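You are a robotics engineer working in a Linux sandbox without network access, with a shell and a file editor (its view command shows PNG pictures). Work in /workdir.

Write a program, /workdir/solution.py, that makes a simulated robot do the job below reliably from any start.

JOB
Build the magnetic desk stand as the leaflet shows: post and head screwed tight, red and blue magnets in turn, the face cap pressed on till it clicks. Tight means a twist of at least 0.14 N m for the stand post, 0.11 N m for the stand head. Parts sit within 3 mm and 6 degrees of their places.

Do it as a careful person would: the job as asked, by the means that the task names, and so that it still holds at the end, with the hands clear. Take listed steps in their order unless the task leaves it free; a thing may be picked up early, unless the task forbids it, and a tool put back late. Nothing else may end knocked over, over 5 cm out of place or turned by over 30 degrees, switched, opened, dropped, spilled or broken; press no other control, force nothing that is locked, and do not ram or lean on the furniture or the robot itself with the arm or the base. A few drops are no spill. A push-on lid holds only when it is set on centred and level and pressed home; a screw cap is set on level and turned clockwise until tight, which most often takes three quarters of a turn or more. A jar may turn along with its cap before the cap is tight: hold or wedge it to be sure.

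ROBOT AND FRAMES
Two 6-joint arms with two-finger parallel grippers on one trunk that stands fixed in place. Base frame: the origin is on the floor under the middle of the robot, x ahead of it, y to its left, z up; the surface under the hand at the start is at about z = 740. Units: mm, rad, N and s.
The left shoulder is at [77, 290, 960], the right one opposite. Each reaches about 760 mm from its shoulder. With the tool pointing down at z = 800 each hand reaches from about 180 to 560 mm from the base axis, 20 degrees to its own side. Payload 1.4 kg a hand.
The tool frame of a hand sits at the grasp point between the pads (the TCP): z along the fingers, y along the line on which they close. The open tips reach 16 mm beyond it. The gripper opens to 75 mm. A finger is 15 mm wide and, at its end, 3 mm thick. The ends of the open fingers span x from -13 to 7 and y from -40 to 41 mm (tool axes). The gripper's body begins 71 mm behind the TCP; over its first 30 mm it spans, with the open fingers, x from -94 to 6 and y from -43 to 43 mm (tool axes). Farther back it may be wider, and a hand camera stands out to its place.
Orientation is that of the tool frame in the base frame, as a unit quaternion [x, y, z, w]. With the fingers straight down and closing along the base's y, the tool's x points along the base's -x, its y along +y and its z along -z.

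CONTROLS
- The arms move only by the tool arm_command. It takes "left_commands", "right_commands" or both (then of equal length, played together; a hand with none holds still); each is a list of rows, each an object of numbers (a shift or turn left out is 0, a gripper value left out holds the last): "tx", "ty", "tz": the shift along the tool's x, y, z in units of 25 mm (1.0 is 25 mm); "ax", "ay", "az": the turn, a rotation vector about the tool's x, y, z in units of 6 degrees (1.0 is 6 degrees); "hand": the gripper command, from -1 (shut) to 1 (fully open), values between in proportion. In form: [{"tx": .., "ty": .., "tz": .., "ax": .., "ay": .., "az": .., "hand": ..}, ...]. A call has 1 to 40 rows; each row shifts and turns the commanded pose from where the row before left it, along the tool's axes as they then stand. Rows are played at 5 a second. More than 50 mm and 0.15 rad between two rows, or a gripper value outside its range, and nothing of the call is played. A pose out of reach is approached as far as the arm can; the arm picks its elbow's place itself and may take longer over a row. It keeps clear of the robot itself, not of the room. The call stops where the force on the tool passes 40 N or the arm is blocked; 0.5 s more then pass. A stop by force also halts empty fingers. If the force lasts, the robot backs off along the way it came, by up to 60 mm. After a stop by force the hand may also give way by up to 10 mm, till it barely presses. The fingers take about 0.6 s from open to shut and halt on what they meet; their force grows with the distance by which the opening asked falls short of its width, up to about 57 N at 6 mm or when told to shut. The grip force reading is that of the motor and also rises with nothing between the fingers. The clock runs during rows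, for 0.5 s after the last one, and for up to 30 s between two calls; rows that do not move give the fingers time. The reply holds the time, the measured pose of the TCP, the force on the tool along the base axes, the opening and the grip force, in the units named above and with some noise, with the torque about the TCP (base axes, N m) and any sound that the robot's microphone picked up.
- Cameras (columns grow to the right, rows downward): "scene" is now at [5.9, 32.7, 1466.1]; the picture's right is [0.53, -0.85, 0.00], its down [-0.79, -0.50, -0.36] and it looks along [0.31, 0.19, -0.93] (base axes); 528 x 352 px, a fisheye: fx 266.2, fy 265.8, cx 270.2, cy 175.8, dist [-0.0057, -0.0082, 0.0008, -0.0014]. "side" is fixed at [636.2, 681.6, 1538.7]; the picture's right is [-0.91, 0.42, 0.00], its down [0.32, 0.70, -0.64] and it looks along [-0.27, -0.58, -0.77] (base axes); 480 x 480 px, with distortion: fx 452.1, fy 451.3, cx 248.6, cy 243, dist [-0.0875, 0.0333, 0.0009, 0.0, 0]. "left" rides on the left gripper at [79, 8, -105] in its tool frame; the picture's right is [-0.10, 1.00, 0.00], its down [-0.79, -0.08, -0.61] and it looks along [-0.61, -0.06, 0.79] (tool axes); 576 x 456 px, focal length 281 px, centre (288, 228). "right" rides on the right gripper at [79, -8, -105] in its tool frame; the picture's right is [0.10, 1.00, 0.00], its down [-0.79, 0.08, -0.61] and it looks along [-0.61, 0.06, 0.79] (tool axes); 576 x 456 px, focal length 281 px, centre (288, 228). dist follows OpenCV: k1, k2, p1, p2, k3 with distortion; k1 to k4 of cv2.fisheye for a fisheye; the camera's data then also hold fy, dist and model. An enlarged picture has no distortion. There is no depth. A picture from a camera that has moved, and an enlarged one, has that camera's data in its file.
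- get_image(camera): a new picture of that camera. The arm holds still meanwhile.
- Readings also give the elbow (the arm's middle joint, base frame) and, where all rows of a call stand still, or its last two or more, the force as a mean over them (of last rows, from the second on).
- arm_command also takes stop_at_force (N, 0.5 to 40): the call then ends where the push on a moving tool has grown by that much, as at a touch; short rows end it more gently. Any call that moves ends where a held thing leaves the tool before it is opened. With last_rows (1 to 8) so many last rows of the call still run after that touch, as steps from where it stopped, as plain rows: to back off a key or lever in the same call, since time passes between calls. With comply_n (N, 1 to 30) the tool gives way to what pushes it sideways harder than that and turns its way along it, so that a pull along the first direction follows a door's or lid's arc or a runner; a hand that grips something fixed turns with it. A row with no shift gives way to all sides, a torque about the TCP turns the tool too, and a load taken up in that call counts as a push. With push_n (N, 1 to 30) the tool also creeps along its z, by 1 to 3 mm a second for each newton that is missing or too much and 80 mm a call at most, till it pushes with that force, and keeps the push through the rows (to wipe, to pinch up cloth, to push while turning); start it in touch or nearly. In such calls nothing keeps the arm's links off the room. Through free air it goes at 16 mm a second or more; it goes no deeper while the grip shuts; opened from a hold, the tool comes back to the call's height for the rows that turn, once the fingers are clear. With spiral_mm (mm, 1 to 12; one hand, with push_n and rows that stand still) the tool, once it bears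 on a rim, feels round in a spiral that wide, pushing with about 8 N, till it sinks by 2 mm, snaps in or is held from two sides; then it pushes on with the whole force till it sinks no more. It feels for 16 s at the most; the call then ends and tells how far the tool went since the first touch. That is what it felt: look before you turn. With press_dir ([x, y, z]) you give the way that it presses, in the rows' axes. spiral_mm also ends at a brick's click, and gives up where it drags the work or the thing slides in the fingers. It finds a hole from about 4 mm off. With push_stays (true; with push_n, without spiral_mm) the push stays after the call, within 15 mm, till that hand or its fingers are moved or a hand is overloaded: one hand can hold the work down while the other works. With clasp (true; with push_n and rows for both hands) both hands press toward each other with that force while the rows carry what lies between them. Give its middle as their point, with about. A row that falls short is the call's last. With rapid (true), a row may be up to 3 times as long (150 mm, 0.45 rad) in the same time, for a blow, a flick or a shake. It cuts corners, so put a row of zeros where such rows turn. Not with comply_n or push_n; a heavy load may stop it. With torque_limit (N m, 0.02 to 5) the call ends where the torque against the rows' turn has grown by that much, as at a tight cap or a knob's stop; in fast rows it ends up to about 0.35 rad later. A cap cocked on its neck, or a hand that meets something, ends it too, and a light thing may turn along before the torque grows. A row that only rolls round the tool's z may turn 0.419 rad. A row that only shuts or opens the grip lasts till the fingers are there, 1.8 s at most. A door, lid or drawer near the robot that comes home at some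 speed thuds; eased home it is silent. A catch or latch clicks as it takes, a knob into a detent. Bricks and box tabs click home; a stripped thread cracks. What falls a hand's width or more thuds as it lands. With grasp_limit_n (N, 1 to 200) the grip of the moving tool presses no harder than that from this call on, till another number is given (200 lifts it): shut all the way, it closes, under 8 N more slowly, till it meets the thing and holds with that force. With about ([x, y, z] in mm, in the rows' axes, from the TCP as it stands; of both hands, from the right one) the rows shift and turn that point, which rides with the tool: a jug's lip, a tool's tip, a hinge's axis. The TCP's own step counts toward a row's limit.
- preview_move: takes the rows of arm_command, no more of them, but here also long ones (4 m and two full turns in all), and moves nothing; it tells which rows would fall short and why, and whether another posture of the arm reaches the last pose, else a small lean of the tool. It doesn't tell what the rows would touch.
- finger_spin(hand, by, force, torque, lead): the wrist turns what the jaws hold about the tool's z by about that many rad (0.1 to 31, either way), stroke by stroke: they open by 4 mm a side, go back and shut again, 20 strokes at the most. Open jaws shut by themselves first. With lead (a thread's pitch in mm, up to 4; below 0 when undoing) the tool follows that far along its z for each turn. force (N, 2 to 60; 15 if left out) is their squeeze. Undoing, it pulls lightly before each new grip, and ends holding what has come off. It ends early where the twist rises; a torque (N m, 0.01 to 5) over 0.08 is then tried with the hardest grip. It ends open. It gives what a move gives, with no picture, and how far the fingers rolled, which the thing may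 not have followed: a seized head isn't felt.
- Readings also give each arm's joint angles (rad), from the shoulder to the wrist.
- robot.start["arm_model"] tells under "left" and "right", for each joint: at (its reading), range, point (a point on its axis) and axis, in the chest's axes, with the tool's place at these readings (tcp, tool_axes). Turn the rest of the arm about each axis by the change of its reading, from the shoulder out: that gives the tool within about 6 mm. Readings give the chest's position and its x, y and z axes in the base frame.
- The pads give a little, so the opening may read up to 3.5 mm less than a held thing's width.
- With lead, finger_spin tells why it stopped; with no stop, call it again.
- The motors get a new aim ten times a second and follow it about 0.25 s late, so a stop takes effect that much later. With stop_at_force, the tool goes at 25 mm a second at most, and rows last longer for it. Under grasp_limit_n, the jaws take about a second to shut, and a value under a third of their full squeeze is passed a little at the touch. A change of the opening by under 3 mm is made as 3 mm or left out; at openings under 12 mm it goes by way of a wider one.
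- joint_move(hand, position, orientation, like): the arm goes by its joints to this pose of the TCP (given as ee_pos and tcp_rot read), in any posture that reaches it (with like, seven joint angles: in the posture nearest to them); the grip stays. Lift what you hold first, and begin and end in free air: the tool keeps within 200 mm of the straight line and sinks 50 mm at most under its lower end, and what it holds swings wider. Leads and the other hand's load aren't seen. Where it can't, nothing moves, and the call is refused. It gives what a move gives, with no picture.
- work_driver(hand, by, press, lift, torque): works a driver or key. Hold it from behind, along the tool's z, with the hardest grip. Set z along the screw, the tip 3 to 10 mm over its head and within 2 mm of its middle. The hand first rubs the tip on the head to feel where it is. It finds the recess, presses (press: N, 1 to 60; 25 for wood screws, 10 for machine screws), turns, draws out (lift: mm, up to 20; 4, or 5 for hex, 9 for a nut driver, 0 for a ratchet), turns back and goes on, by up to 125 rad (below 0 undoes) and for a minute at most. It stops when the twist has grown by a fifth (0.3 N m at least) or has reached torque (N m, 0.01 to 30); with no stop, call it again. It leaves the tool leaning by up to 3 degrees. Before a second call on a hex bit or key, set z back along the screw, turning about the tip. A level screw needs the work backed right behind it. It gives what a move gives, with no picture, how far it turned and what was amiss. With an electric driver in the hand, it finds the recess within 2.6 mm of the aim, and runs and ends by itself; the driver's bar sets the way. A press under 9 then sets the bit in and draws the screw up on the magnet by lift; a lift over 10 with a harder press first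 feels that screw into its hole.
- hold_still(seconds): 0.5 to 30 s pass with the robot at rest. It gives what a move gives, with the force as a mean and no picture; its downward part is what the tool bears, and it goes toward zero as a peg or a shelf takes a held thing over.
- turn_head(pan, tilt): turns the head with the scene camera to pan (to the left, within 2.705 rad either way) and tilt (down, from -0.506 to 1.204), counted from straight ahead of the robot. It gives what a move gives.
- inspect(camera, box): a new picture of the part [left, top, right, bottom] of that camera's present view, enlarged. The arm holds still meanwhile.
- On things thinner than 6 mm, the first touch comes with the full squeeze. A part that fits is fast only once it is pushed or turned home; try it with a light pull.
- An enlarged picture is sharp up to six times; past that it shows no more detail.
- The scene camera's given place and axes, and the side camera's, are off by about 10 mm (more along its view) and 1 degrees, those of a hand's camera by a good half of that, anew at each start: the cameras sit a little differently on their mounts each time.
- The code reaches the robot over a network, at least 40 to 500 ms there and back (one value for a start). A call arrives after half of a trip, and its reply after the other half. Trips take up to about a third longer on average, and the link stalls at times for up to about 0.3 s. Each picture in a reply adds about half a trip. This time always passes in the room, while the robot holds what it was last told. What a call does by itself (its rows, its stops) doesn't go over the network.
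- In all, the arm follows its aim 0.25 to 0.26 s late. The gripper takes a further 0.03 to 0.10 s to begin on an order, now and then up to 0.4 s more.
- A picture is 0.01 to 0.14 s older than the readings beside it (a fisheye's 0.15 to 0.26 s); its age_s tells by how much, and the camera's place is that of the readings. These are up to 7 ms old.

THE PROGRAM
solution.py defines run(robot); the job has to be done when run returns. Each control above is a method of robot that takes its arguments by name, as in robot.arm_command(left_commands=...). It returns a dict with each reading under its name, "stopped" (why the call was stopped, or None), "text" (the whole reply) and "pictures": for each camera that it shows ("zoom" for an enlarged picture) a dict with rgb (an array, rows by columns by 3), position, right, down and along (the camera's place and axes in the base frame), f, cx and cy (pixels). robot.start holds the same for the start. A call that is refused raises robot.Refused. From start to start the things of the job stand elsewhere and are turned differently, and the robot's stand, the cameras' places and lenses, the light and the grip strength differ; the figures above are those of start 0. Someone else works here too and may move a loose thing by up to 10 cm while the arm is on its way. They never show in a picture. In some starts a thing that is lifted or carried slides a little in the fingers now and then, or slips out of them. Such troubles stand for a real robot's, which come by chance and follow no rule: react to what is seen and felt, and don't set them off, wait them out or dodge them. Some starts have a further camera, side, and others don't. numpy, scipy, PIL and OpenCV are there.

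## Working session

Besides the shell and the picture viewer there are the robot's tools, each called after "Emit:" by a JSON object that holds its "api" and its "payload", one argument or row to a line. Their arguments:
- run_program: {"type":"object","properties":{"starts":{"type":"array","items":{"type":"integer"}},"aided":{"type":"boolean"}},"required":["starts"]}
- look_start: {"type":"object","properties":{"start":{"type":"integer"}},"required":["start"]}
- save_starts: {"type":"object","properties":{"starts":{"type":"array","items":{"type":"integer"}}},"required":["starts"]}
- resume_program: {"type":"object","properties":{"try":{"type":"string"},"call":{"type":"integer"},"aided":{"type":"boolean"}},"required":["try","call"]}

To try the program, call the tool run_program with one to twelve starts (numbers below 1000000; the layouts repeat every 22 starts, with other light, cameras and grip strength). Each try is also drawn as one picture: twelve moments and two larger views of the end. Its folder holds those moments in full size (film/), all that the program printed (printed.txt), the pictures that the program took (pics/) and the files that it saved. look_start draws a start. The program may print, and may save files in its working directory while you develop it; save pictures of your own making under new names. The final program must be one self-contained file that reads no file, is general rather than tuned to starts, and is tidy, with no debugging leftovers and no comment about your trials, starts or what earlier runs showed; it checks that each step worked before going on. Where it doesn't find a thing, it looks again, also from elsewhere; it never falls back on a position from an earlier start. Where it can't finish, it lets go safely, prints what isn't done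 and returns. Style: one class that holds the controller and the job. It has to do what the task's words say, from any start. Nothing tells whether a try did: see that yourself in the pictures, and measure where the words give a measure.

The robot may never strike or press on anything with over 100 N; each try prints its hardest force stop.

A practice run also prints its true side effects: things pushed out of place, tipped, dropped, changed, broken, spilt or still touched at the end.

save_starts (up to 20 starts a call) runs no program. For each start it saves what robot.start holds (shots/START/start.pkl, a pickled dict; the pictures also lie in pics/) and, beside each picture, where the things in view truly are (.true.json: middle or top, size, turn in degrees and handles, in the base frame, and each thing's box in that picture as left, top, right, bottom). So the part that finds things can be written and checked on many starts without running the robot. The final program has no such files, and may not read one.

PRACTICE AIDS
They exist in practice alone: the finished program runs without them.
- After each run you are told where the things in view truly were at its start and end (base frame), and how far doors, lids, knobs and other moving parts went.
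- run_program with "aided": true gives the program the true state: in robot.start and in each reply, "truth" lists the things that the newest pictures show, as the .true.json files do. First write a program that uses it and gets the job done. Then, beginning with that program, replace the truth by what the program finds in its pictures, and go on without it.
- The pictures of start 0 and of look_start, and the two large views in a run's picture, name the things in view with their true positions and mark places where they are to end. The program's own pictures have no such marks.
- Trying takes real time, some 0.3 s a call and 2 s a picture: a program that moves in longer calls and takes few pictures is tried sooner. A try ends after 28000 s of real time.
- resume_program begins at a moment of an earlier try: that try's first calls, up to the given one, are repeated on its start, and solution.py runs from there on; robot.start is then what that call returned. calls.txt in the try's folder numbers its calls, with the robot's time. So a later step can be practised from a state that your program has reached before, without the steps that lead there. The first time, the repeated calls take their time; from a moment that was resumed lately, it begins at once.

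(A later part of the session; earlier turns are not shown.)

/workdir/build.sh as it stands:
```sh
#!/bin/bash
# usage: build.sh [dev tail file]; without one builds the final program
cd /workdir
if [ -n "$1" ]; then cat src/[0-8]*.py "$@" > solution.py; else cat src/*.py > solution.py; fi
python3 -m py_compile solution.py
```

```bash
cd /workdir && wc -l src/* dev/* tools/* && cat build.sh
```

```text
     51 src/00_head.py
    310 src/10_geom.py
    103 src/15_parts.py
     69 src/20_arm.py
    319 src/30_ctrl.py
    167 src/50_pick.py
     79 dev/base.py
     25 dev/kin.py
     19 dev/mini.py
     24 dev/t1.py
     18 dev/t2.py
     12 dev/t3.py
     10 dev/t4.py
     15 dev/t5.py
     23 dev/t_survey.py
      0 tools/__pycache__
     26 tools/camerr.py
     27 tools/m1.py
     13 tools/m2.py
     11 tools/m3.py
     30 tools/m4.py
     29 tools/m5.py
     14 tools/m6.py
     49 tools/m7.py
     21 tools/m8.py
     21 tools/m9.py
     13 tools/mont.py
     17 tools/plot.py
     35 tools/shapefit.py
      7 tools/truth.py
     21 tools/vis.py
   1578 totalwc: tools/__pycache__: Is a directory
```

```bash
cd /workdir && cat src/00_head.py src/10_geom.py
```

```text
"""Builds the magnetic desk stand with two soft arms, steered by their hand cameras."""
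import collections
import functools
import itertools
import math

import cv2
import numpy as np
from scipy.optimize import least_squares
from scipy.spatial import ConvexHull
from scipy.spatial.transform import Rotation

DEG = math.pi / 180
UP = np.array([0.0, 0.0, 1.0])

# The arm (mm, rad). Joints: base, shoulder, elbow, wrist pitch, wrist swing, roll.
SIDE = {"left": 1, "right": -1}
UPPER_ARM, FOREARM, WRIST, TOOL = 264.0, (245.0, 60.0), 73.6, np.array([44.0, 0.0, 166.75])
JOINT_LOW = np.array([-2.0, -1.0, 0.45, -1.5, -1.45, -2.03])
JOINT_HIGH = np.array([2.0, 1.9, 2.75, 1.5, 1.45, 2.03])
DEAD_BAND = np.array([0.2, 1.3, 0.9, 0.7, 0.5, 0.7]) * DEG          # how far friction keeps a joint behind its aim
KICK = np.array([1.0, 2.2, 2.0, 1.3, 1.1, 1.3]) * DEG               # the shortest pulse of the aim that moves it
KICK_GAIN = np.array([0.4, 0.8, 0.8, 0.42, 0.32, 0.35])
ALL_JOINTS = np.ones(6, bool)
ELBOW_STILL = np.array([1, 1, 0, 1, 1, 1], bool)
WRIST_JOINTS = np.array([0, 0, 0, 1, 1, 1], bool)
SHOULDER = np.array([0, 1, 0, 0, 0, 0], bool)
STIFFNESS = np.array([80.0, 80.0, 80.0, 10.0, 10.0, 10.0])        # N m / rad
ARM_SPREAD = np.r_[12, 12, 7, np.array([0.8, 0.8, 2, 3, 3, 4, 3, 4, 0.7, 0.7, 0.7]) * DEG,
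                   2.5, 1.5, 2.5, np.array([0.6, 0.6, 0.6]) * DEG]

SIGHTING = (0.8, 0.8, 0.5, 0.15, 0.15, 0.2)                          # what play in the joints adds (mm, degrees)
EDGE_WEIGHT = 0.25        # worth of one edge point, in 1 / px^2

# The bench (mm).
TABLE, MAT = 740.0, 752.0
PALLET = (150.0, 350.0)   # half sizes

# How a part is held: its width, the fingertips' height over its bottom, the play on each side, the squeeze (N).
Grip = collections.namedtuple("Grip", "width height play squeeze")
GRIPS = {"ballast": Grip(54, 6, 7, 40), "cover": Grip(25, 15.5, 8, 40), "ring": Grip(24, 2.5, 7, 30),
         "post": Grip(20, 45, 8, 40), "head": Grip(59, 9, 7, 40), "red": Grip(12, 5, 5, 25),
         "blue": Grip(12, 5, 5, 25), "cap": Grip(59, 4, 7, 25)}

# The order of the leaflet: each part's kind, the part that guides it, its height over that part's bottom,
# and how far above its seat it meets its guide.
Step = collections.namedtuple("Step", "kind guide height entry")
STEPS = [Step("ballast", "foot", 4, 4)] * 2 + [
    Step("cover", "foot", 8.2, 36), Step("ring", "foot", 33, 20.5), Step("post", "foot", 43, 11),
    Step("head", "post", 84.3, 10)] + [Step("red", "head", 19, 4)] * 3 + [Step("blue", "head", 19, 4)] * 3 + [
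    Step("cap", "head", 19, 4)]

# ---------------------------------------------------------------- geometry

def unit(v):
    v = np.asarray(v, float)
    return v / (np.linalg.norm(v, axis=-1, keepdims=True) + 1e-12)


def rot_x(a):
    c, s = math.cos(a), math.sin(a)
    return np.array([[1, 0, 0], [0, c, -s], [0, s, c]])


def rot_y(a):
    c, s = math.cos(a), math.sin(a)
    return np.array([[c, 0, s], [0, 1, 0], [-s, 0, c]])


def rot_z(a):
    c, s = math.cos(a), math.sin(a)
    return np.array([[c, -s, 0], [s, c, 0], [0, 0, 1]])


def rot_exp(w):
    return cv2.Rodrigues(np.asarray(w, float).reshape(3, 1))[0]


def rot_log(R):
    axis = np.array([R[2, 1] - R[1, 2], R[0, 2] - R[2, 0], R[1, 0] - R[0, 1]]) / 2
    sine = math.sqrt(axis @ axis)
    cosine = (R[0, 0] + R[1, 1] + R[2, 2] - 1) / 2
    if cosine < -0.99:
        return Rotation.from_matrix(R).as_rotvec()
    return axis * (math.atan2(sine, cosine) / sine if sine > 1e-12 else 1.0)


def rot_between(a, b):
    """The shortest turn that takes direction a to direction b."""
    a, b = unit(a), unit(b)
    axis = np.cross(a, b)
    return rot_exp(unit(axis) * math.atan2(np.linalg.norm(axis), a @ b))


def frame(p=(0, 0, 0), R=None):
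    T = np.eye(4)
    T[:3, 3] = p
    if R is not None:
        T[:3, :3] = R
    return T


def inverse(T):
    return frame(-T[:3, :3].T @ T[:3, 3], T[:3, :3].T)


def apply(T, points):
    return np.asarray(points, float) @ T[:3, :3].T + T[:3, 3]


def nudged(T, xi):
    """T shifted by xi[:3] and turned by xi[3:], both along its own axes."""
    return T @ frame(xi[:3], rot_exp(xi[3:]))


def offset(A, B):
    """The xi with nudged(A, xi) == B."""
    D = inverse(A) @ B
    return np.r_[D[:3, 3], rot_log(D[:3, :3])]


def shifted(T, d):
    return frame(T[:3, 3] + d, T[:3, :3])


def turned(T, R, about):
    return frame(about + R @ (T[:3, 3] - about), R @ T[:3, :3])


def heading(v):
    return math.atan2(v[1], v[0])


def wrap(a, period=2 * math.pi):
    return (a + period / 2) % period - period / 2


def tilt_of(T):
    return math.acos(min(1.0, max(-1.0, T[2, 2])))


# ---------------------------------------------------------------- shapes and their edges

def prism(r, z0, z1, x=0.0, y=0.0):
    """An upright cylinder as half-spaces n.p <= d."""
    a = np.arange(24) * math.pi / 12
    n = np.c_[np.cos(a), np.sin(a), 0 * a]
    return np.r_[np.c_[n, 0.985 * r - 0.1 + n @ (x, y, 0)], [[0, 0, 1, z1 - 0.1], [0, 0, -1, -z0 - 0.1]]]


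def hull(points):
    planes = np.unique(ConvexHull(points).equations.round(6), axis=0)
    return planes * (1, 1, 1, -1)


def corners(lo, hi):
    return np.array(list(itertools.product(*zip(lo, hi))), float)


def rectangle(a, b, z, x=0.0):
    c = [(x - a, -b, z), (x + a, -b, z), (x + a, b, z), (x - a, b, z)]
    return [(c[i], c[(i + 1) % 4]) for i in range(4)]


def placed(solids, T):
    out = []
    for s in solids:
        n = s[:, :3] @ T[:3, :3].T
        out.append(np.c_[n, s[:, 3] + n @ T[:3, 3]])
    return out


def hidden(points, eye, solids):
    """Which points have one of the convex solids between them and the eye."""
    out = np.zeros(len(points), bool)
    for s in solids:
        room = s[:, 3] - points @ s[:, :3].T
        rate = (eye - points) @ s[:, :3].T
        t = room / np.where(np.abs(rate) < 1e-9, 1e-9, rate)
        enter = np.maximum(np.where(rate < 0, t, -np.inf).max(1), 0)
        leave = np.minimum(np.where(rate >= 0, t, np.inf).min(1), 1)
        out |= leave > enter
    return out


def outline(shape, eye, step):
    """Points and tangents of a shape's edges as seen from eye (all in the shape's axes)."""
    points, tangents = [], []
    for x, y, z, r, half in shape.get("circles", ()):
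        n = int(np.clip(2 * math.pi * r / step, 16, 120))
        a = heading(eye) + (np.arange(n) + 0.5) * 2 * math.pi / n
        a = a[half * (np.cos(a - heading(eye)) - r / math.hypot(eye[0], eye[1], 1)) >= 0]
        points.append(np.c_[x + r * np.cos(a), y + r * np.sin(a), z + 0 * a])
        tangents.append(np.c_[-np.sin(a), np.cos(a), 0 * a])
    lines = list(shape.get("lines", ()))
    for r, z0, z1 in shape.get("walls", ()):
        far = math.hypot(eye[0], eye[1])
        if far > 1.2 * r:
            for side in (-1, 1):
                a = heading(eye) + side * math.acos(r / far)
                lines.append(((r * math.cos(a), r * math.sin(a), z0), (r * math.cos(a), r * math.sin(a), z1)))
    for a, b in lines:
        a, b = np.array(a, float), np.array(b, float)
        n = int(np.clip(np.linalg.norm(b - a) / step, 2, 40))
        points.append(a + np.outer((np.arange(n) + 0.5) / n, b - a))
        tangents.append(np.tile(unit(b - a), (n, 1)))
    return np.vstack(points), np.vstack(tangents)


def project(view, points):
    q = (np.asarray(points, float) - view["pose"][:3, 3]) @ view["pose"][:3, :3]
    return q[..., :2] / np.maximum(q[..., 2:], 1e-3) * view["f"] + view["centre"]


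def sight(view, pixels):
    """Unit rays through pixels, in the base frame."""
    d = (np.asarray(pixels, float) - view["centre"]) / view["f"]
    return unit(np.concatenate([d, np.ones(d.shape[:-1] + (1,))], -1) @ view["pose"][:3, :3].T)


def on_level(view, pixels, z):
    eye, d = view["pose"][:3, 3], sight(view, pixels)
    return eye + d * ((z - eye[2]) / np.minimum(d[..., 2:], -1e-3))


def make_view(picture, pose):
    lab = cv2.cvtColor(picture["rgb"].astype(np.float32) / 255, cv2.COLOR_RGB2Lab)
    lab = cv2.GaussianBlur(lab, (0, 0), 0.9)
    grain = float(np.median(np.linalg.norm(lab[:, 2:] - lab[:, :-2], axis=2))) / 2
    return {"rgb": picture["rgb"], "lab": lab, "grain": max(grain, 0.12), "pose": pose, "f": picture["f"],
            "centre": np.array([picture["cx"], picture["cy"]]) - 0.5, "screens": []}


def seen_edges(view, shape, T, spacing=5.0):
    """The edge points of a shape at pose T that the view should show, with their normals in the picture."""
    eye = view["pose"][:3, 3]
    own_eye = apply(inverse(T), eye)
    points, tangents = outline(shape, own_eye, spacing * np.linalg.norm(own_eye) / view["f"])
    world = apply(T, points)
    px = project(view, world)
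    along = project(view, apply(T, points + 0.1 * tangents)) - px
    height, width = view["lab"].shape[:2]
    keep = (px > 4).all(1) & (px < (width - 5, height - 5)).all(1)
    keep &= ~hidden(points, own_eye, shape.get("solids", ())) & ~hidden(world, eye, view["screens"])
    along = unit(along[keep])
    return points[keep], px[keep], np.c_[-along[:, 1], along[:, 0]]


def probe_edges(view, px, normals, reach):
    """For each point, the step along its normal to the likeliest edge, and how clear that edge is (0 to 1)."""
    s = np.arange(-math.ceil(reach) - 2, math.ceil(reach) + 3, dtype=np.float32)
    along = np.c_[normals[:, 1], -normals[:, 0]]
    profile = 0
    for side in (-1.5, 0, 1.5):
        grid = ((px + side * along)[:, None] + normals[:, None] * s[:, None]).astype(np.float32)
        profile = profile + cv2.remap(view["lab"], grid, None, cv2.INTER_LINEAR, borderMode=cv2.BORDER_REPLICATE)
    slope = np.linalg.norm(profile[:, 2:] - profile[:, :-2], axis=2) / 6
    before, mid, after = slope[:, :-2], slope[:, 1:-1], slope[:, 2:]
    peak = (mid >= before) & (mid > after)
    at = s[2:-2] + 0.5 * (before - after) / np.minimum(before - 2 * mid + after, -1e-6) * peak
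    clear = peak * mid ** 2 / (mid ** 2 + (4 * view["grain"]) ** 2)
    best = np.argmax(clear * mid ** 0.3 * np.exp(-(at / reach) ** 2), axis=1)
    rows = np.arange(len(px))
    return at[rows, best], clear[rows, best]


def edge_rates(view, T, points, normals):
    """Where a shape's points show, and how far they move along their normals as the shape is nudged."""
    C = inverse(view["pose"]) @ T
    q = apply(C, points)
    flat = q[:, :2] / q[:, 2:]
    push = np.c_[normals, -(normals * flat).sum(1)] * view["f"] / q[:, 2:] @ C[:3, :3]
    return flat * view["f"] + view["centre"], np.c_[push, np.cross(points, push)]


def fit_shape(view, shape, T, prior, reaches=(10, 6, 4, 2.5, 2)):
    """Pull a shape's edges onto the picture's edges.

    prior is (pose, information) about the shape's own axes. Returns the pose, the information that the picture
    alone gives, and the share of the edges that were found. Rounded edges make a part look a little larger or
    smaller, and so nearer or farther, than it is; the fit allows for that."""
    depth = np.r_[(T[:3, 3] - view["pose"][:3, 3]) @ T[:3, :3], 0, 0, 0] * (0.003 if shape.get("exact") else 0.01)
    loose = loosened(prior[1], np.outer(depth, depth))
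    for reach in reaches:
        points, px, normals = seen_edges(view, shape, T)
        if len(points) < 12:
            return T, np.zeros((6, 6)), 0.0
        step, clear = probe_edges(view, px, normals, reach)
        goal = px + normals * step[:, None]
        for _ in range(3):
            px, J = edge_rates(view, T, points, normals)
            miss = ((goal - px) * normals).sum(1)
            weight = clear / (1 + (miss / (0.3 * reach)) ** 2) ** 2 * EDGE_WEIGHT
            info = J.T @ (J * weight[:, None])
            T = nudged(T, np.linalg.solve(info + loose, J.T @ (weight * miss) + loose @ offset(T, prior[0])))
    share = float(np.mean(clear * np.exp(-(miss / 1.5) ** 2)))
    return nudged(T, depth * (depth @ loose @ offset(T, prior[0]))), loosened(info, np.outer(depth, depth)), share


def loosened(info, variance):
    return np.linalg.inv(np.linalg.inv(info + spread(*[300] * 6)) + variance)


def edge_maps(view, slack):
    """For 12 directions, how clear an edge across that direction lies within slack pixels."""
    if "edges" not in view:
        gx, gy = (cv2.Sobel(view["lab"], cv2.CV_32F, i, 1 - i, scale=1 / 8) for i in (1, 0))
        xx, xy, yy = (gx * gx).sum(2), (gx * gy).sum(2), (gy * gy).sum(2)
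        view["edges"] = []
        for a in np.arange(12) * math.pi / 12:
            c, s = math.cos(a), math.sin(a)
            across = np.maximum(c * c * xx + 2 * c * s * xy + s * s * yy, 0)
            power = np.maximum(np.sqrt(across) - 2 * np.sqrt(np.maximum(xx + yy - across, 0)), 0)
            power = cv2.GaussianBlur(power, (0, 0), 1.0) ** 2
            view["edges"].append(power / (power + (3 * view["grain"]) ** 2))
    disc = cv2.getStructuringElement(cv2.MORPH_ELLIPSE, (2 * slack + 1, 2 * slack + 1))
    return np.stack([cv2.GaussianBlur(cv2.dilate(m, disc), (0, 0), 0.5 * slack) for m in view["edges"]])


def scan_shape(view, shape, poses, shifts, slack, count):
    """Try each pose at each shift; returns the best few distinct (pose, shift)."""
    maps = edge_maps(view, slack)
    height, width = maps.shape[1:]
    found = []
    for T in poses:
        points, _, normals = seen_edges(view, shape, T, spacing=9.0)
        if len(points) < 8:
            continue
        bins = np.round(np.arctan2(normals[:, 1], normals[:, 0]) * 12 / math.pi).astype(int) % 12
        px = np.round(project(view, apply(T, points) + shifts[:, None])).astype(int)
        score = maps[bins, px[..., 1].clip(0, height - 1), px[..., 0].clip(0, width - 1)].mean(1)
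        middle = px.mean(1)
        for _ in range(count):
            i = int(np.argmax(score))
            found.append((score[i], T, shifts[i]))
            score[np.linalg.norm(middle - middle[i], axis=1) < 3 * slack] = -1
    return [(T, shift) for _, T, shift in sorted(found, key=lambda f: -f[0])[:count]]


def find_shape(view, shape, poses, doubt, info, deep=0):
    """Search for a shape within doubt mm of some poses, across the line of sight, and fit it with info as prior."""
    to_it = poses[0][:3, 3] - view["pose"][:3, 3]
    pixel = np.linalg.norm(to_it) / view["f"]
    slack = int(np.clip(doubt / pixel / 20, 3, 7))
    shifts = lattice((doubt, doubt, deep), (slack * pixel, slack * pixel, max(deep / 2, 1))) @ rot_between(UP, -to_it).T
    guesses = [(poses[0], np.zeros(3))] + scan_shape(view, shape, poses, shifts, slack, 4)
    fits = [fit_shape(view, shape, shifted(T, shift), (T, info), (3 * slack, 2 * slack, 5, 3.5, 2.5, 2))
            for T, shift in guesses]
    return max(fits, key=lambda fit: fit[2])


def spread(*sigmas):
    """An information matrix from six spreads: three in mm, three in degrees."""
    return np.diag(np.r_[sigmas[:3], np.radians(sigmas[3:])] ** -2.0)


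def lattice(half, step):
    """Shifts on a grid of the given half-widths and steps along x, y and z."""
    axes = [np.arange(-int(h / s), int(h / s) + 1) * s for h, s in zip(half, np.broadcast_to(step, 3))]
    return np.stack(np.meshgrid(*axes), -1).reshape(-1, 3)
```

```bash
cd /workdir && cat src/15_parts.py src/20_arm.py
```

```text
# ---------------------------------------------------------------- the parts and the gripper

def turned_shape(rims, walls, body, near=(), far=(), holes=(), lines=(), exact=False):
    """A round part: its rims (z, r), some of which show only on the near or the far side, the walls whose
    sides show (r, z0, z1), its bulk (r, z0, z1) and its holes (x, y, z, r)."""
    circles = [(0, 0, z, r, half) for half, group in ((0, rims), (1, near), (-1, far)) for z, r in group]
    return dict(circles=circles + [(*hole, 0) for hole in holes], walls=walls, lines=lines, exact=exact,
                solids=[prism(*b) for b in body])


POCKETS = [(18.12 * math.cos(a), 18.12 * math.sin(a)) for a in np.arange(6) * math.pi / 3]
MAGNET = turned_shape([(12, 5.2), (11.15, 6), (0.75, 6)], [(6, 1, 11)], [(6, 0.9, 11), (5, 0, 12)])
SHAPES = {
    "foot": turned_shape([(8.2, 50), (0, 50), (18.2, 8.9), (8.2, 8.9), (54.3, 3)], [(4, 18, 52), (8.9, 8, 18)],
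                         [(50, 0, 8), (8.9, 8, 18), (4, 18, 52.5)],
                         lines=rectangle(10.75, 27.75, 8.2, 23) + rectangle(10.75, 27.75, 8.2, -23), exact=True),
    "ballast": dict(lines=rectangle(9.5, 26.7, 14.9) + rectangle(9.8, 26.8, 0.4),
                    solids=[hull(corners((-9.7, -26.7, 0), (9.7, 26.7, 14.3)))]),
    "cover": turned_shape([(0, 50), (24.6, 12.5), (13, 12.5), (24.6, 5.1)], [(12.5, 13, 24)],
                          [(50, 0.2, 10), (48.8, 9, 12.6), (12.3, 12, 24.3)], near=[(13, 48.8)], far=[(12.65, 49.45)]),
    "ring": turned_shape([(10, 11.33), (9.33, 12), (0.67, 12), (9.33, 4.57)], [(12, 1, 9)], [(12, 0.7, 9.3)]),
    "post": turned_shape([(84.3, 9.8), (0, 10), (13, 10), (94.6, 3)], [(10, 0, 83), (4, 85, 92)],
                         [(10, 0.2, 83.8), (3.9, 83, 93.3)]),
    "head": turned_shape([(23, 26.5), (19.05, 29.5), (19.05, 26.5), (14.45, 29.5)], [],
                         [(26.5, 19.3, 22.9), (29.5, 14.7, 18.8), (10, 0, 15)],
                         holes=[(x, y, 23, 6.48) for x, y in POCKETS], exact=True),
    "red": MAGNET,
    "blue": MAGNET,
    "cap": turned_shape([(0, 29.5)], [(29.5, 0, 13)], [(29.5, 0.2, 13), (26.5, 0, 15.7)],
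                        near=[(12, 29.5), (14.9, 26.8)], far=[(16, 26.8), (14.7, 29.4)]),
}


def finger_point(width, side, x, z, depth=1.0):
    """A point of a finger in the tool frame; depth runs from its pad (0) to its back (1)."""
    thickness = 2.9 + 0.178 * (16 - z) + 0.25 * min(max(-14 - z, 0), 35)
    return x, side * (width / 2 + depth * thickness), z


def finger_back(z):
    return -4 - 0.886 * (16 - z)


def finger_shape(width):
    """The edges of both fingertips that the hand's camera sees against the mat."""
    lines = []
    for side in (-1, 1):
        ends = (((7, 15.3, 1), (7, -12, 1)), ((7, 16.25, 0.27), (7, 16.25, 0.9)), ((7, 16, 0), (-4, 16, 0)),
                ((-4, 16, 0), (finger_back(0), 0, 0)))
        lines += [[finger_point(width, side, *end) for end in pair] for pair in ends]
    return dict(lines=lines, exact=True)


def finger_solids(width):
    return [hull([finger_point(width - 0.6, side, x, z, depth) for z in zs for x in (7.3, finger_back(z) - 0.3)
                  for depth in (0, 1.2)]) for side in (-1, 1) for zs in ((16.5, -14), (-14, -71))]


@functools.lru_cache(maxsize=None)
def gripper_balls(width):
    """Balls (x, y, z, r) in the tool frame that cover the fingers, the gripper's body and its camera."""
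    balls = []
    for z, step, r in [(z, 3, 0) for z in (16, 13, 10, 7, 4)] + [(z, 7, 1) for z in (0, -6, -12, -20)] + \
                      [(z, 14, 4) for z in (-32, -45, -58)]:
        for x in np.linspace(7, finger_back(z), int((7 - finger_back(z)) / step) + 2):
            balls += [(*finger_point(width, side, x, z, depth), r) for side in (-1, 1) for depth in (0, 1)]
    balls += [(*p, 12) for p in lattice((45, 36, 18), 18 - 1e-6) + (-42, 0, -99)]
    balls += [(x, y, z, 16) for x, z in ((80, -108), (55, -122), (25, -135)) for y in (-8, 8)]
    return np.array(balls)


@functools.lru_cache(maxsize=None)
def part_balls(kind):
    points, _ = outline(SHAPES[kind], np.array([500.0, 0, 0]), 8)
    return np.c_[points, np.zeros(len(points))]


def moved_balls(T, balls):
    return np.c_[apply(T, balls[:, :3]), balls[:, 3]]


def gaps(balls, solids):
    """The least room between some balls and each of some convex solids."""
    points = np.ascontiguousarray(balls[:, :3].T)
    return np.array([((s[:, :3] @ points - s[:, 3:]).max(0) - balls[:, 3]).min() for s in solids])


def clearance(balls, solids):
    return gaps(balls, solids).min(initial=1e3)


def part_points(kind, T):
    return apply(T, part_balls(kind)[:, :3])


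def grip_pose(kind, yaw, pitch):
    """Where the tool holds a part, in the part's axes."""
    R = tool_axes(yaw, pitch)
    lowest = min((R @ (x, 0, 16))[2] for x in (-4, 7))
    x, y, _ = R @ (1.5 + 3.5 * pitch, 0, 16)
    return frame((-x, -y, GRIPS[kind].height - lowest), R)


# ---------------------------------------------------------------- the arm

def arm_base(hand):
    return np.array([60.0, 300.0 * SIDE[hand], 960.0])


def chain(hand, a):
    """The tool pose and the six joint axes (points, directions) at joint angles a."""
    base = arm_base(hand)
    R0 = rot_z(a[0])
    shoulder = base + 20 * R0[:, 0]
    elbow = shoulder + R0 @ rot_y(a[1]) @ (0, 0, UPPER_ARM)
    wrist = elbow + R0 @ rot_y(a[1] + a[2]) @ (-FOREARM[1], 0, FOREARM[0])
    R3 = R0 @ rot_y(a[1] + a[2] + a[3])
    knuckle = wrist + WRIST * R3[:, 2]
    R = R3 @ rot_x(-a[4]) @ rot_z(a[5])
    points = np.array([base, shoulder, elbow, wrist, knuckle, knuckle])
    axes = np.array([R0[:, 2], R0[:, 1], R0[:, 1], R0[:, 1], -R3[:, 0], R[:, 2]])
    return frame(knuckle + R @ TOOL, R), points, axes


def forward(hand, a):
    return chain(hand, a)[0]


def jacobian(hand, a, point=None):
    """How a point on the tool shifts (mm) and the tool turns (rad) with each joint."""
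    T, points, axes = chain(hand, a)
    return np.r_[np.cross(axes, (T[:3, 3] if point is None else point) - points).T, axes.T]


def backward(hand, T):
    """The joint angles for tool pose T; where the arm is too short, they stretch it."""
    R = T[:3, :3]
    w = T[:3, 3] - R @ TOOL - arm_base(hand)
    a0 = heading(w)
    local = rot_z(-a0) @ R
    a4 = math.asin(np.clip(local[1, 2], -1, 1))
    pitch = math.atan2(local[0, 2], local[2, 2]) % (2 * math.pi)
    a5 = heading((rot_y(pitch) @ rot_x(-a4)).T @ local[:, 0])
    out = math.hypot(w[0], w[1]) - 20 - WRIST * math.sin(pitch)
    up = w[2] - WRIST * math.cos(pitch)
    fore = math.hypot(*FOREARM)
    c = (out * out + up * up - UPPER_ARM ** 2 - fore ** 2) / (2 * UPPER_ARM * fore)
    c = min(max(c, -1.0), 1.0)
    bend = math.acos(c)
    a1 = math.atan2(out, up) - math.atan2(fore * math.sin(bend), UPPER_ARM + fore * c)
    a2 = bend + math.atan2(FOREARM[1], FOREARM[0])
    return np.array([a0, a1, a2, pitch - a1 - a2, a4, a5])


def sag(a, x):
    """How far the arm's own weight bends each joint beyond its reading."""
    forearm = FOREARM[0] * math.sin(a[1] + a[2]) - FOREARM[1] * math.cos(a[1] + a[2])
    out = np.cumsum([WRIST * math.sin(a[1] + a[2] + a[3]), forearm, UPPER_ARM * math.sin(a[1])])[::-1]
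    return np.r_[0, x[11:14] * out / 500, 0, 0]


def true_pose(hand, a, x):
    """The tool pose at read angles a, given the arm's errors x: base, joint zeros, sag and hand."""
    T = forward(hand, a + x[5:11] + sag(a, x))
    return nudged(shifted(turned(T, rot_exp((x[3], x[4], 0)), arm_base(hand)), x[:3]), x[14:20])


def tool_axes(yaw, pitch):
    """The tool with its pads closing level, facing along yaw, its tips leaning forward by pitch."""
    return rot_z(yaw) @ np.diag([-1.0, 1.0, -1.0]) @ rot_y(-pitch)
```

```bash
cd /workdir && cat src/30_ctrl.py
```

```text
class Trouble(Exception):
    """A step did not work out."""


class DeskStandJob:
    def __init__(self, robot):
        self.robot = robot
        self.now = robot.start
        self.aim = {hand: self.angles(hand) for hand in SIDE}
        self.lag = {hand: np.array([-DEAD_BAND, DEAD_BAND]) for hand in SIDE}
        self.kick = {hand: np.array([KICK, KICK]) for hand in SIDE}
        self.errors = {hand: np.zeros(len(ARM_SPREAD)) for hand in SIDE}
        self.sightings = {hand: [] for hand in SIDE}
        self.lens = {hand: inverse(self.read_pose(hand)) @ self.given_pose(robot.start["pictures"][hand])
                     for hand in SIDE}
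        self.out = set(SIDE)        # the hands that are not parked
        self.held = None            # the part in a hand; its "grasp" is its pose in the tool frame
        self.parts = []             # each with its "kind", its "pose" and whether it is "built" in
        self.foot = None
        self.pallet = None
        self.bench = []             # the solids of the table, the pallet and the leaflet

    # ------------------------------------------------------------ readings

    def read_pose(self, hand):
        return frame(self.now[hand + "_ee_pos"], Rotation.from_quat(self.now[hand + "_tcp_rot"]).as_matrix())

    @staticmethod
    def given_pose(picture):
        u, _, v = np.linalg.svd(np.array([picture["right"], picture["down"], picture["along"]], float).T)
        return frame(picture["position"], u @ v)

    def angles(self, hand):
        """The joint angles, made finer with the tool's pose, since all readings are rounded."""
        q, s = self.now[hand + "_joint angles"], SIDE[hand]
        a = np.array([-s * q[0], q[1], q[3], q[4], s * (q[5] - math.pi / 2), -s * q[6]])
        T, read = forward(hand, a), self.read_pose(hand)
        weight = np.r_[[1 / 0.08] * 3, [1 / 0.001] * 3]
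        J = jacobian(hand, a) * weight[:, None]
        miss = np.r_[read[:3, 3] - T[:3, 3], rot_log(read[:3, :3] @ T[:3, :3].T)] * weight
        return a + np.linalg.solve(J.T @ J + np.eye(6) / 0.0006 ** 2, J.T @ miss)

    def tool(self, hand, a=None):
        return true_pose(hand, self.angles(hand) if a is None else a, self.errors[hand])

    def opening(self, hand):
        return self.now[hand + "_gripper_width"]

    # ------------------------------------------------------------ joint angles for a pose

    def solve(self, hand, T):
        """The angles to be read when the tool truly stands at T. They may lie beyond the joints' ranges."""
        x = self.errors[hand]
        bare = T @ inverse(nudged(np.eye(4), x[14:20]))
        a = backward(hand, turned(shifted(bare, -x[:3]), rot_exp((-x[3], -x[4], 0)), arm_base(hand)))
        return a - x[5:11] - sag(a - x[5:11], x)

    def within_reach(self, hand, a, margin):
        return bool(np.all(a > JOINT_LOW + margin) and np.all(a < JOINT_HIGH - margin))

    def above(self, hand, T, point, height):
        """Angles that hold a point of the tool above where T has it, with the elbow already as at T."""
        a = np.clip(self.solve(hand, T), JOINT_LOW, JOINT_HIGH)
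        return self.solve_with(hand, shifted(T, height * UP), point, ELBOW_STILL, a)

    def solve_with(self, hand, T, point, free, a=None, slide=False):
        """Angles near a that put a point of the tool where T has it, and the rest near T, by the free joints.

        With slide, the shoulder is to do the last part of the way later."""
        a = self.angles(hand) if a is None else a.copy()
        start = a.copy()
        moving = free | (SHOULDER & slide)
        weight = np.r_[10, 10, 10, 150, 150, 150]
        for _ in range(4):
            now = self.tool(hand, a)
            here = apply(now, point)
            miss = np.r_[apply(T, point) - here, rot_log(T[:3, :3] @ now[:3, :3].T)]
            J = jacobian(hand, a + self.errors[hand][5:11], here)[:, moving]
            a[moving] += np.linalg.lstsq(J * weight[:, None], miss * weight, rcond=None)[0]
        return np.clip(np.where(free, a, start), JOINT_LOW, JOINT_HIGH)

    # ------------------------------------------------------------ moving

    def play(self, hand, aims, width=None, rest=0, **options):
        """Lead the motors through a list of joint aims, one row each unless a step is too long."""
        rows, last = [], self.aim[hand]
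        for aim in aims:
            for n in itertools.count(1):
                poses = [forward(hand, last + (aim - last) * k / n) for k in range(n + 1)]
                steps = np.array([offset(A, B) for A, B in zip(poses, poses[1:])])
                if np.linalg.norm(steps[:, :3], axis=1).max() < 45 and np.linalg.norm(steps[:, 3:], axis=1).max() < 0.14:
                    break
            rows += [dict(zip(("tx", "ty", "tz", "ax", "ay", "az"), map(float, np.r_[s[:3] / 25, s[3:] / (6 * DEG)])))
                     for s in steps]
            last = aim
        rows += [{"tx": 0.0} for _ in range(rest)]
        if width is not None:
            rows[0]["hand"] = float(np.clip(width / 37.55 - 1, -1, 1))
        self.aim[hand] = last
        for first in range(0, len(rows), 40):
            self.now = self.robot.arm_command(**{hand + "_commands": rows[first:first + 40]}, **options)
            if self.now["stopped"]:
                self.regain(hand)
                raise Trouble("the arm was stopped: " + self.now["stopped"])

    def regain(self, hand):
        """After a stop the motors' aim is not known: give them the present pose as a new one."""
        stopped, a = self.now["stopped"], self.angles(hand)
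        self.now = self.robot.joint_move(hand=hand, position=list(self.now[hand + "_ee_pos"]),
                                         orientation=list(self.now[hand + "_tcp_rot"]),
                                         like=list(self.now[hand + "_joint angles"]))
        self.now["stopped"], self.aim[hand] = stopped, a

    def steer(self, hand, goal, free=ALL_JOINTS, pace=30.0, width=None, touching=False):
        """Take the free joints to goal. Friction keeps each behind its aim, so aim ahead by the lag seen so far."""
        start = self.angles(hand)
        step = np.where(free & (np.abs(goal - start) > 0.2 * DEAD_BAND), goal - start, 0)
        way = np.sign(step)
        low, high = self.lag[hand]
        lead = np.where(way == 0, self.slack(hand) - start, np.where(way > 0, high, low))
        rows = math.ceil(max(np.abs(step * (450, 450, 400, 300, 250, 250)).max() / pace, 1))
        self.play(hand, [start + lead + step * k / rows for k in range(rows + 1)], width, rest=3)
        if not touching:
            seen = np.clip(self.aim[hand] - self.angles(hand), -2.5 * DEAD_BAND, 2.5 * DEAD_BAND)
            self.lag[hand] += 0.6 * (seen - self.lag[hand]) * np.array([step < -DEG, step > DEG])

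    def slack(self, hand):
        """The aims at which the joints stay where they are and push nothing."""
        return np.r_[self.aim[hand][0], (self.angles(hand) + self.lag[hand].mean(0))[1:]]

    def trim(self, hand, T, point, within=0.3, rise=None):
        """Line a point of the tool up with T by short pulses, which move a sticking joint less than a steady pull.

        The height is set to within rise mm; without rise the point is put on the shoulder's arc through its goal."""
        free = WRIST_JOINTS | (SHOULDER & (rise is not None))
        enough = np.array([1, (rise or 1) / 450, 1, within / 240, within / 170, 0.6 * DEG])
        for _ in range(12):
            start = self.angles(hand)
            step = self.solve_with(hand, T, point, free) - start
            if abs(step[1]) < enough[1]:
                step = self.solve_with(hand, shifted(T, self.height_over(hand, T, point) * UP * free[1]), point,
                                       WRIST_JOINTS, slide=True) - start
            way = np.sign(step) * (np.abs(step) > enough)
            if not way.any():
                return True
            want, rest, side = np.minimum(np.abs(step), DEG), self.slack(hand), ((way > 0).astype(int), np.arange(6))
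            self.play(hand, [rest + way * (self.kick[hand][side] + want / KICK_GAIN), rest], rest=2)
            short = np.abs(way) * want - way * (self.angles(hand) - start)
            self.kick[hand][side] = np.clip(self.kick[hand][side] + 0.45 * short / KICK_GAIN, 0.4 * KICK, 2 * KICK)
        return False

    def height_over(self, hand, T, point):
        return (apply(self.tool(hand), point) - apply(T, point))[2]

    def glide(self, hand, T, point, pace=8.0, touching=False):
        """A short move up or down with the elbow kept still."""
        self.steer(hand, self.solve_with(hand, T, point, ELBOW_STILL), ELBOW_STILL, pace, touching=touching)

    def set_jaws(self, hand, width, squeeze=200):
        self.play(hand, [self.slack(hand)], width, rest=6 if width == 0 else 3, grasp_limit_n=squeeze)

    # ------------------------------------------------------------ room to move

    def obstacles(self, but=()):
        solids = list(self.bench)
        for part in self.parts:
            if part is not self.held and not any(part is p for p in but):
                solids += placed(SHAPES[part["kind"]]["solids"], part["pose"])
        return solids

    def travel(self, hand, goal, width=None):
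        """Go to far joint angles, over whatever is in the way and no higher."""
        for other in self.out - {hand}:
            self.park(other)
        self.out.add(hand)
        balls = gripper_balls(round(max(width or 0, self.opening(hand))))
        if self.held:
            balls = np.r_[balls, moved_balls(self.held["grasp"], part_balls(self.held["kind"]))]
        solids, start = self.obstacles(), self.angles(hand)

        def room(a):
            return clearance(moved_balls(self.tool(hand, a), balls), solids)

        def raised(a, z):
            for _ in range(4):
                turn = (z - self.tool(hand, a)[2, 3]) / 400
                a = np.clip(a + max(turn, 0) * np.array([0, -1, 0, 1, 0, 0]), JOINT_LOW, JOINT_HIGH)
            return a

        level = max(self.tool(hand, a)[2, 3] for a in (start, goal))
        for z in level + np.arange(0, 300, 15):
            up, over = raised(start, z), raised(goal, z)
            n = int(np.abs(over - up).max() / 0.04) + 2
            if all(room(a) > 15 for a in np.linspace(up, over, n)):
                break
        pace = 25 if self.held else 40
        for a, b in ((start, up), (up, over), (over, goal)):
            if np.abs(b - a).max() > 0.3 * DEG:
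                self.steer(hand, b, pace=pace, width=width if b is not up else None)

    def park(self, hand):
        others, self.out = self.out - {hand}, {hand}
        s = SIDE[hand]
        self.travel(hand, backward(hand, frame((208, 476 * s, 980), tool_axes(s * 50 * DEG, 0))))
        self.out = others

    # ------------------------------------------------------------ cameras

    def zoom(self, camera, box):
        return self.robot.inspect(camera=camera, box=[int(round(b)) for b in box])["pictures"]["zoom"]

    def look(self, hand, points, margin):
        """An enlarged view of some points, with margin mm around them, through the hand's camera."""
        whole = self.robot.start["pictures"][hand]
        size = np.array(whole["rgb"].shape[1::-1], float)
        camera = {"pose": self.tool(hand) @ self.lens[hand], "f": whole["f"], "centre": size / 2}
        px = project(camera, points)
        pad = margin * whole["f"] / np.linalg.norm(np.mean(points, 0) - camera["pose"][:3, 3])
        low, high = np.clip(px.min(0) - pad, 0, size), np.clip(px.max(0) + pad, 0, size)
        half = size / 2 * np.clip(((high - low) / size).max(), 1 / 6, 1)
        middle = np.clip((low + high) / 2, half, size - half)
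        view = make_view(self.zoom(hand, np.r_[middle - half, middle + half]), self.tool(hand) @ self.lens[hand])
        view["hand"], view["angles"] = hand, self.angles(hand)
        return view

    def screened(self, view, *but):
        """The view, knowing what hides what: the fingers and all parts but those named."""
        tool = self.tool(view["hand"])
        view["screens"] = placed(finger_solids(self.opening(view["hand"])), tool)
        for part in self.parts:
            if not any(part is p for p in but):
                pose = tool @ part["grasp"] if part is self.held else part["pose"]
                view["screens"] += placed(SHAPES[part["kind"]]["solids"], pose)
        return view

    # ------------------------------------------------------------ calibration

    def learn(self, view, seen, info, known, doubt):
        """Correct the arm's errors with a part that was seen at one pose and is known to be at another."""
        hand = view["hand"]
        weight = loosened(info, np.linalg.inv(spread(*doubt)))
        in_tool = inverse(self.tool(hand, view["angles"])) @ seen
        self.sightings[hand].append((view["angles"], in_tool, known, np.linalg.cholesky(weight).T))

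        def misses(y):
            out = [W @ offset(known, true_pose(hand, a, y * ARM_SPREAD) @ rel) for a, rel, known, W in self.sightings[hand]]
            return np.concatenate([m / (1 + m @ m / 20) ** 0.25 for m in out] + [y])

        self.errors[hand] = ARM_SPREAD * least_squares(misses, self.errors[hand] / ARM_SPREAD, method="lm", ftol=1e-3).x
        view["pose"] = self.tool(hand) @ self.lens[hand]
        return self.tool(hand) @ in_tool

    def stance(self, hand, point, distance, swing, pitch):
        """Angles at which the hand's camera looks at a point from that far, or None."""
        yaw = heading(point - arm_base(hand)) + swing
        for more in np.arange(0, 30, 5) * DEG:
            camera = frame(R=tool_axes(yaw, pitch + more)) @ self.lens[hand]
            T = frame(point - camera[:3, 3] - distance * camera[:3, 2], tool_axes(yaw, pitch + more))
            for _ in range(12):
                if clearance(moved_balls(T, gripper_balls(60)), self.obstacles()) > (25 if self.sightings[hand] else 50):
                    break
                T = shifted(T, 10 * UP)
            if self.within_reach(hand, self.solve(hand, T), 0.15):
                return self.solve(hand, T)
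        return None

    def free_spots(self, hand, radius):
        """Places on the mat with the room around each, those handy for the hand first."""
        spots = apply(self.pallet, lattice((PALLET[0] - radius - 8, PALLET[1] - radius - 8, 0), 20))
        apart = [np.hypot(*(spots - p["pose"][:3, 3])[:, :2].T) - part_balls(p["kind"])[:, :2].max()
                for p in self.parts if p is not self.held]
        apart += [np.hypot(*(spots - apply(self.pallet, (75, 135 * s, 0)))[:, :2].T) - 5 for s in (-1, 1)]
        room = np.min(apart, 0) - radius
        reach = np.hypot(*(spots - arm_base(hand))[:, :2].T)
        order = np.argsort(np.abs(reach - 400) / 10 - np.minimum(room, 45))
        return [spots[i] for i in order if room[i] > 15]

    def find_fingers(self, hand):
        """Find where the camera sits on its gripper, from the fingertips seen against the mat."""
        for spot in self.free_spots(hand, 40)[::5][:5]:
            a = self.stance(hand, spot, 230, 0, 0)
            if a is None:
                continue
            self.travel(hand, a, width=56)
            self.set_jaws(hand, 56)
            tool, shape = self.tool(hand), finger_shape(self.opening(hand))
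            view = self.look(hand, apply(tool, np.vstack(shape["lines"])), 12)
            T, _, share = find_shape(view, shape, [tool], 16, spread(6, 6, 6, 0.6, 0.6, 0.6), deep=12)
            if share > 0.8:
                self.lens[hand] = inverse(T) @ view["pose"]
                return
        raise Trouble("the %s camera does not show its fingertips" % hand)

    def calibrate(self, hand):
        """Learn how the arm's true pose differs from its readings, by looking at the foot from several sides."""
        if self.sightings[hand]:
            return
        self.find_fingers(hand)
        self.sight_stand(hand)

    def sight_stand(self, hand):
        foot, known = self.foot, self.foot["pose"]
        points = part_points("foot", known)
        for distance, swing, pitch, doubt in ((270, 0, 5, 60), (220, 0, 15, 15), (210, 35, 20, 15), (210, -35, 20, 15),
                                              (330, 15, -5, 10), (180, 0, 32, 8), (190, -10, 0, 8)):
            a = self.stance(hand, known[:3, 3] + 15 * UP, distance, swing * DEG, pitch * DEG)
            if a is None:
                continue
            self.travel(hand, a, width=75)
            doubt = doubt if self.sightings[hand] else 60
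            view = self.screened(self.look(hand, points, doubt), foot)
            seen, info, share = find_shape(view, SHAPES["foot"], [known], doubt, spread(doubt, doubt, doubt, 5, 5, 5),
                                           deep=doubt / 3)
            if share > 0.4:
                self.learn(view, seen, info, known, SIGHTING)
        if len(self.sightings[hand]) < 4:
            self.sightings[hand] = []
            raise Trouble("the %s camera does not show the foot" % hand)
```

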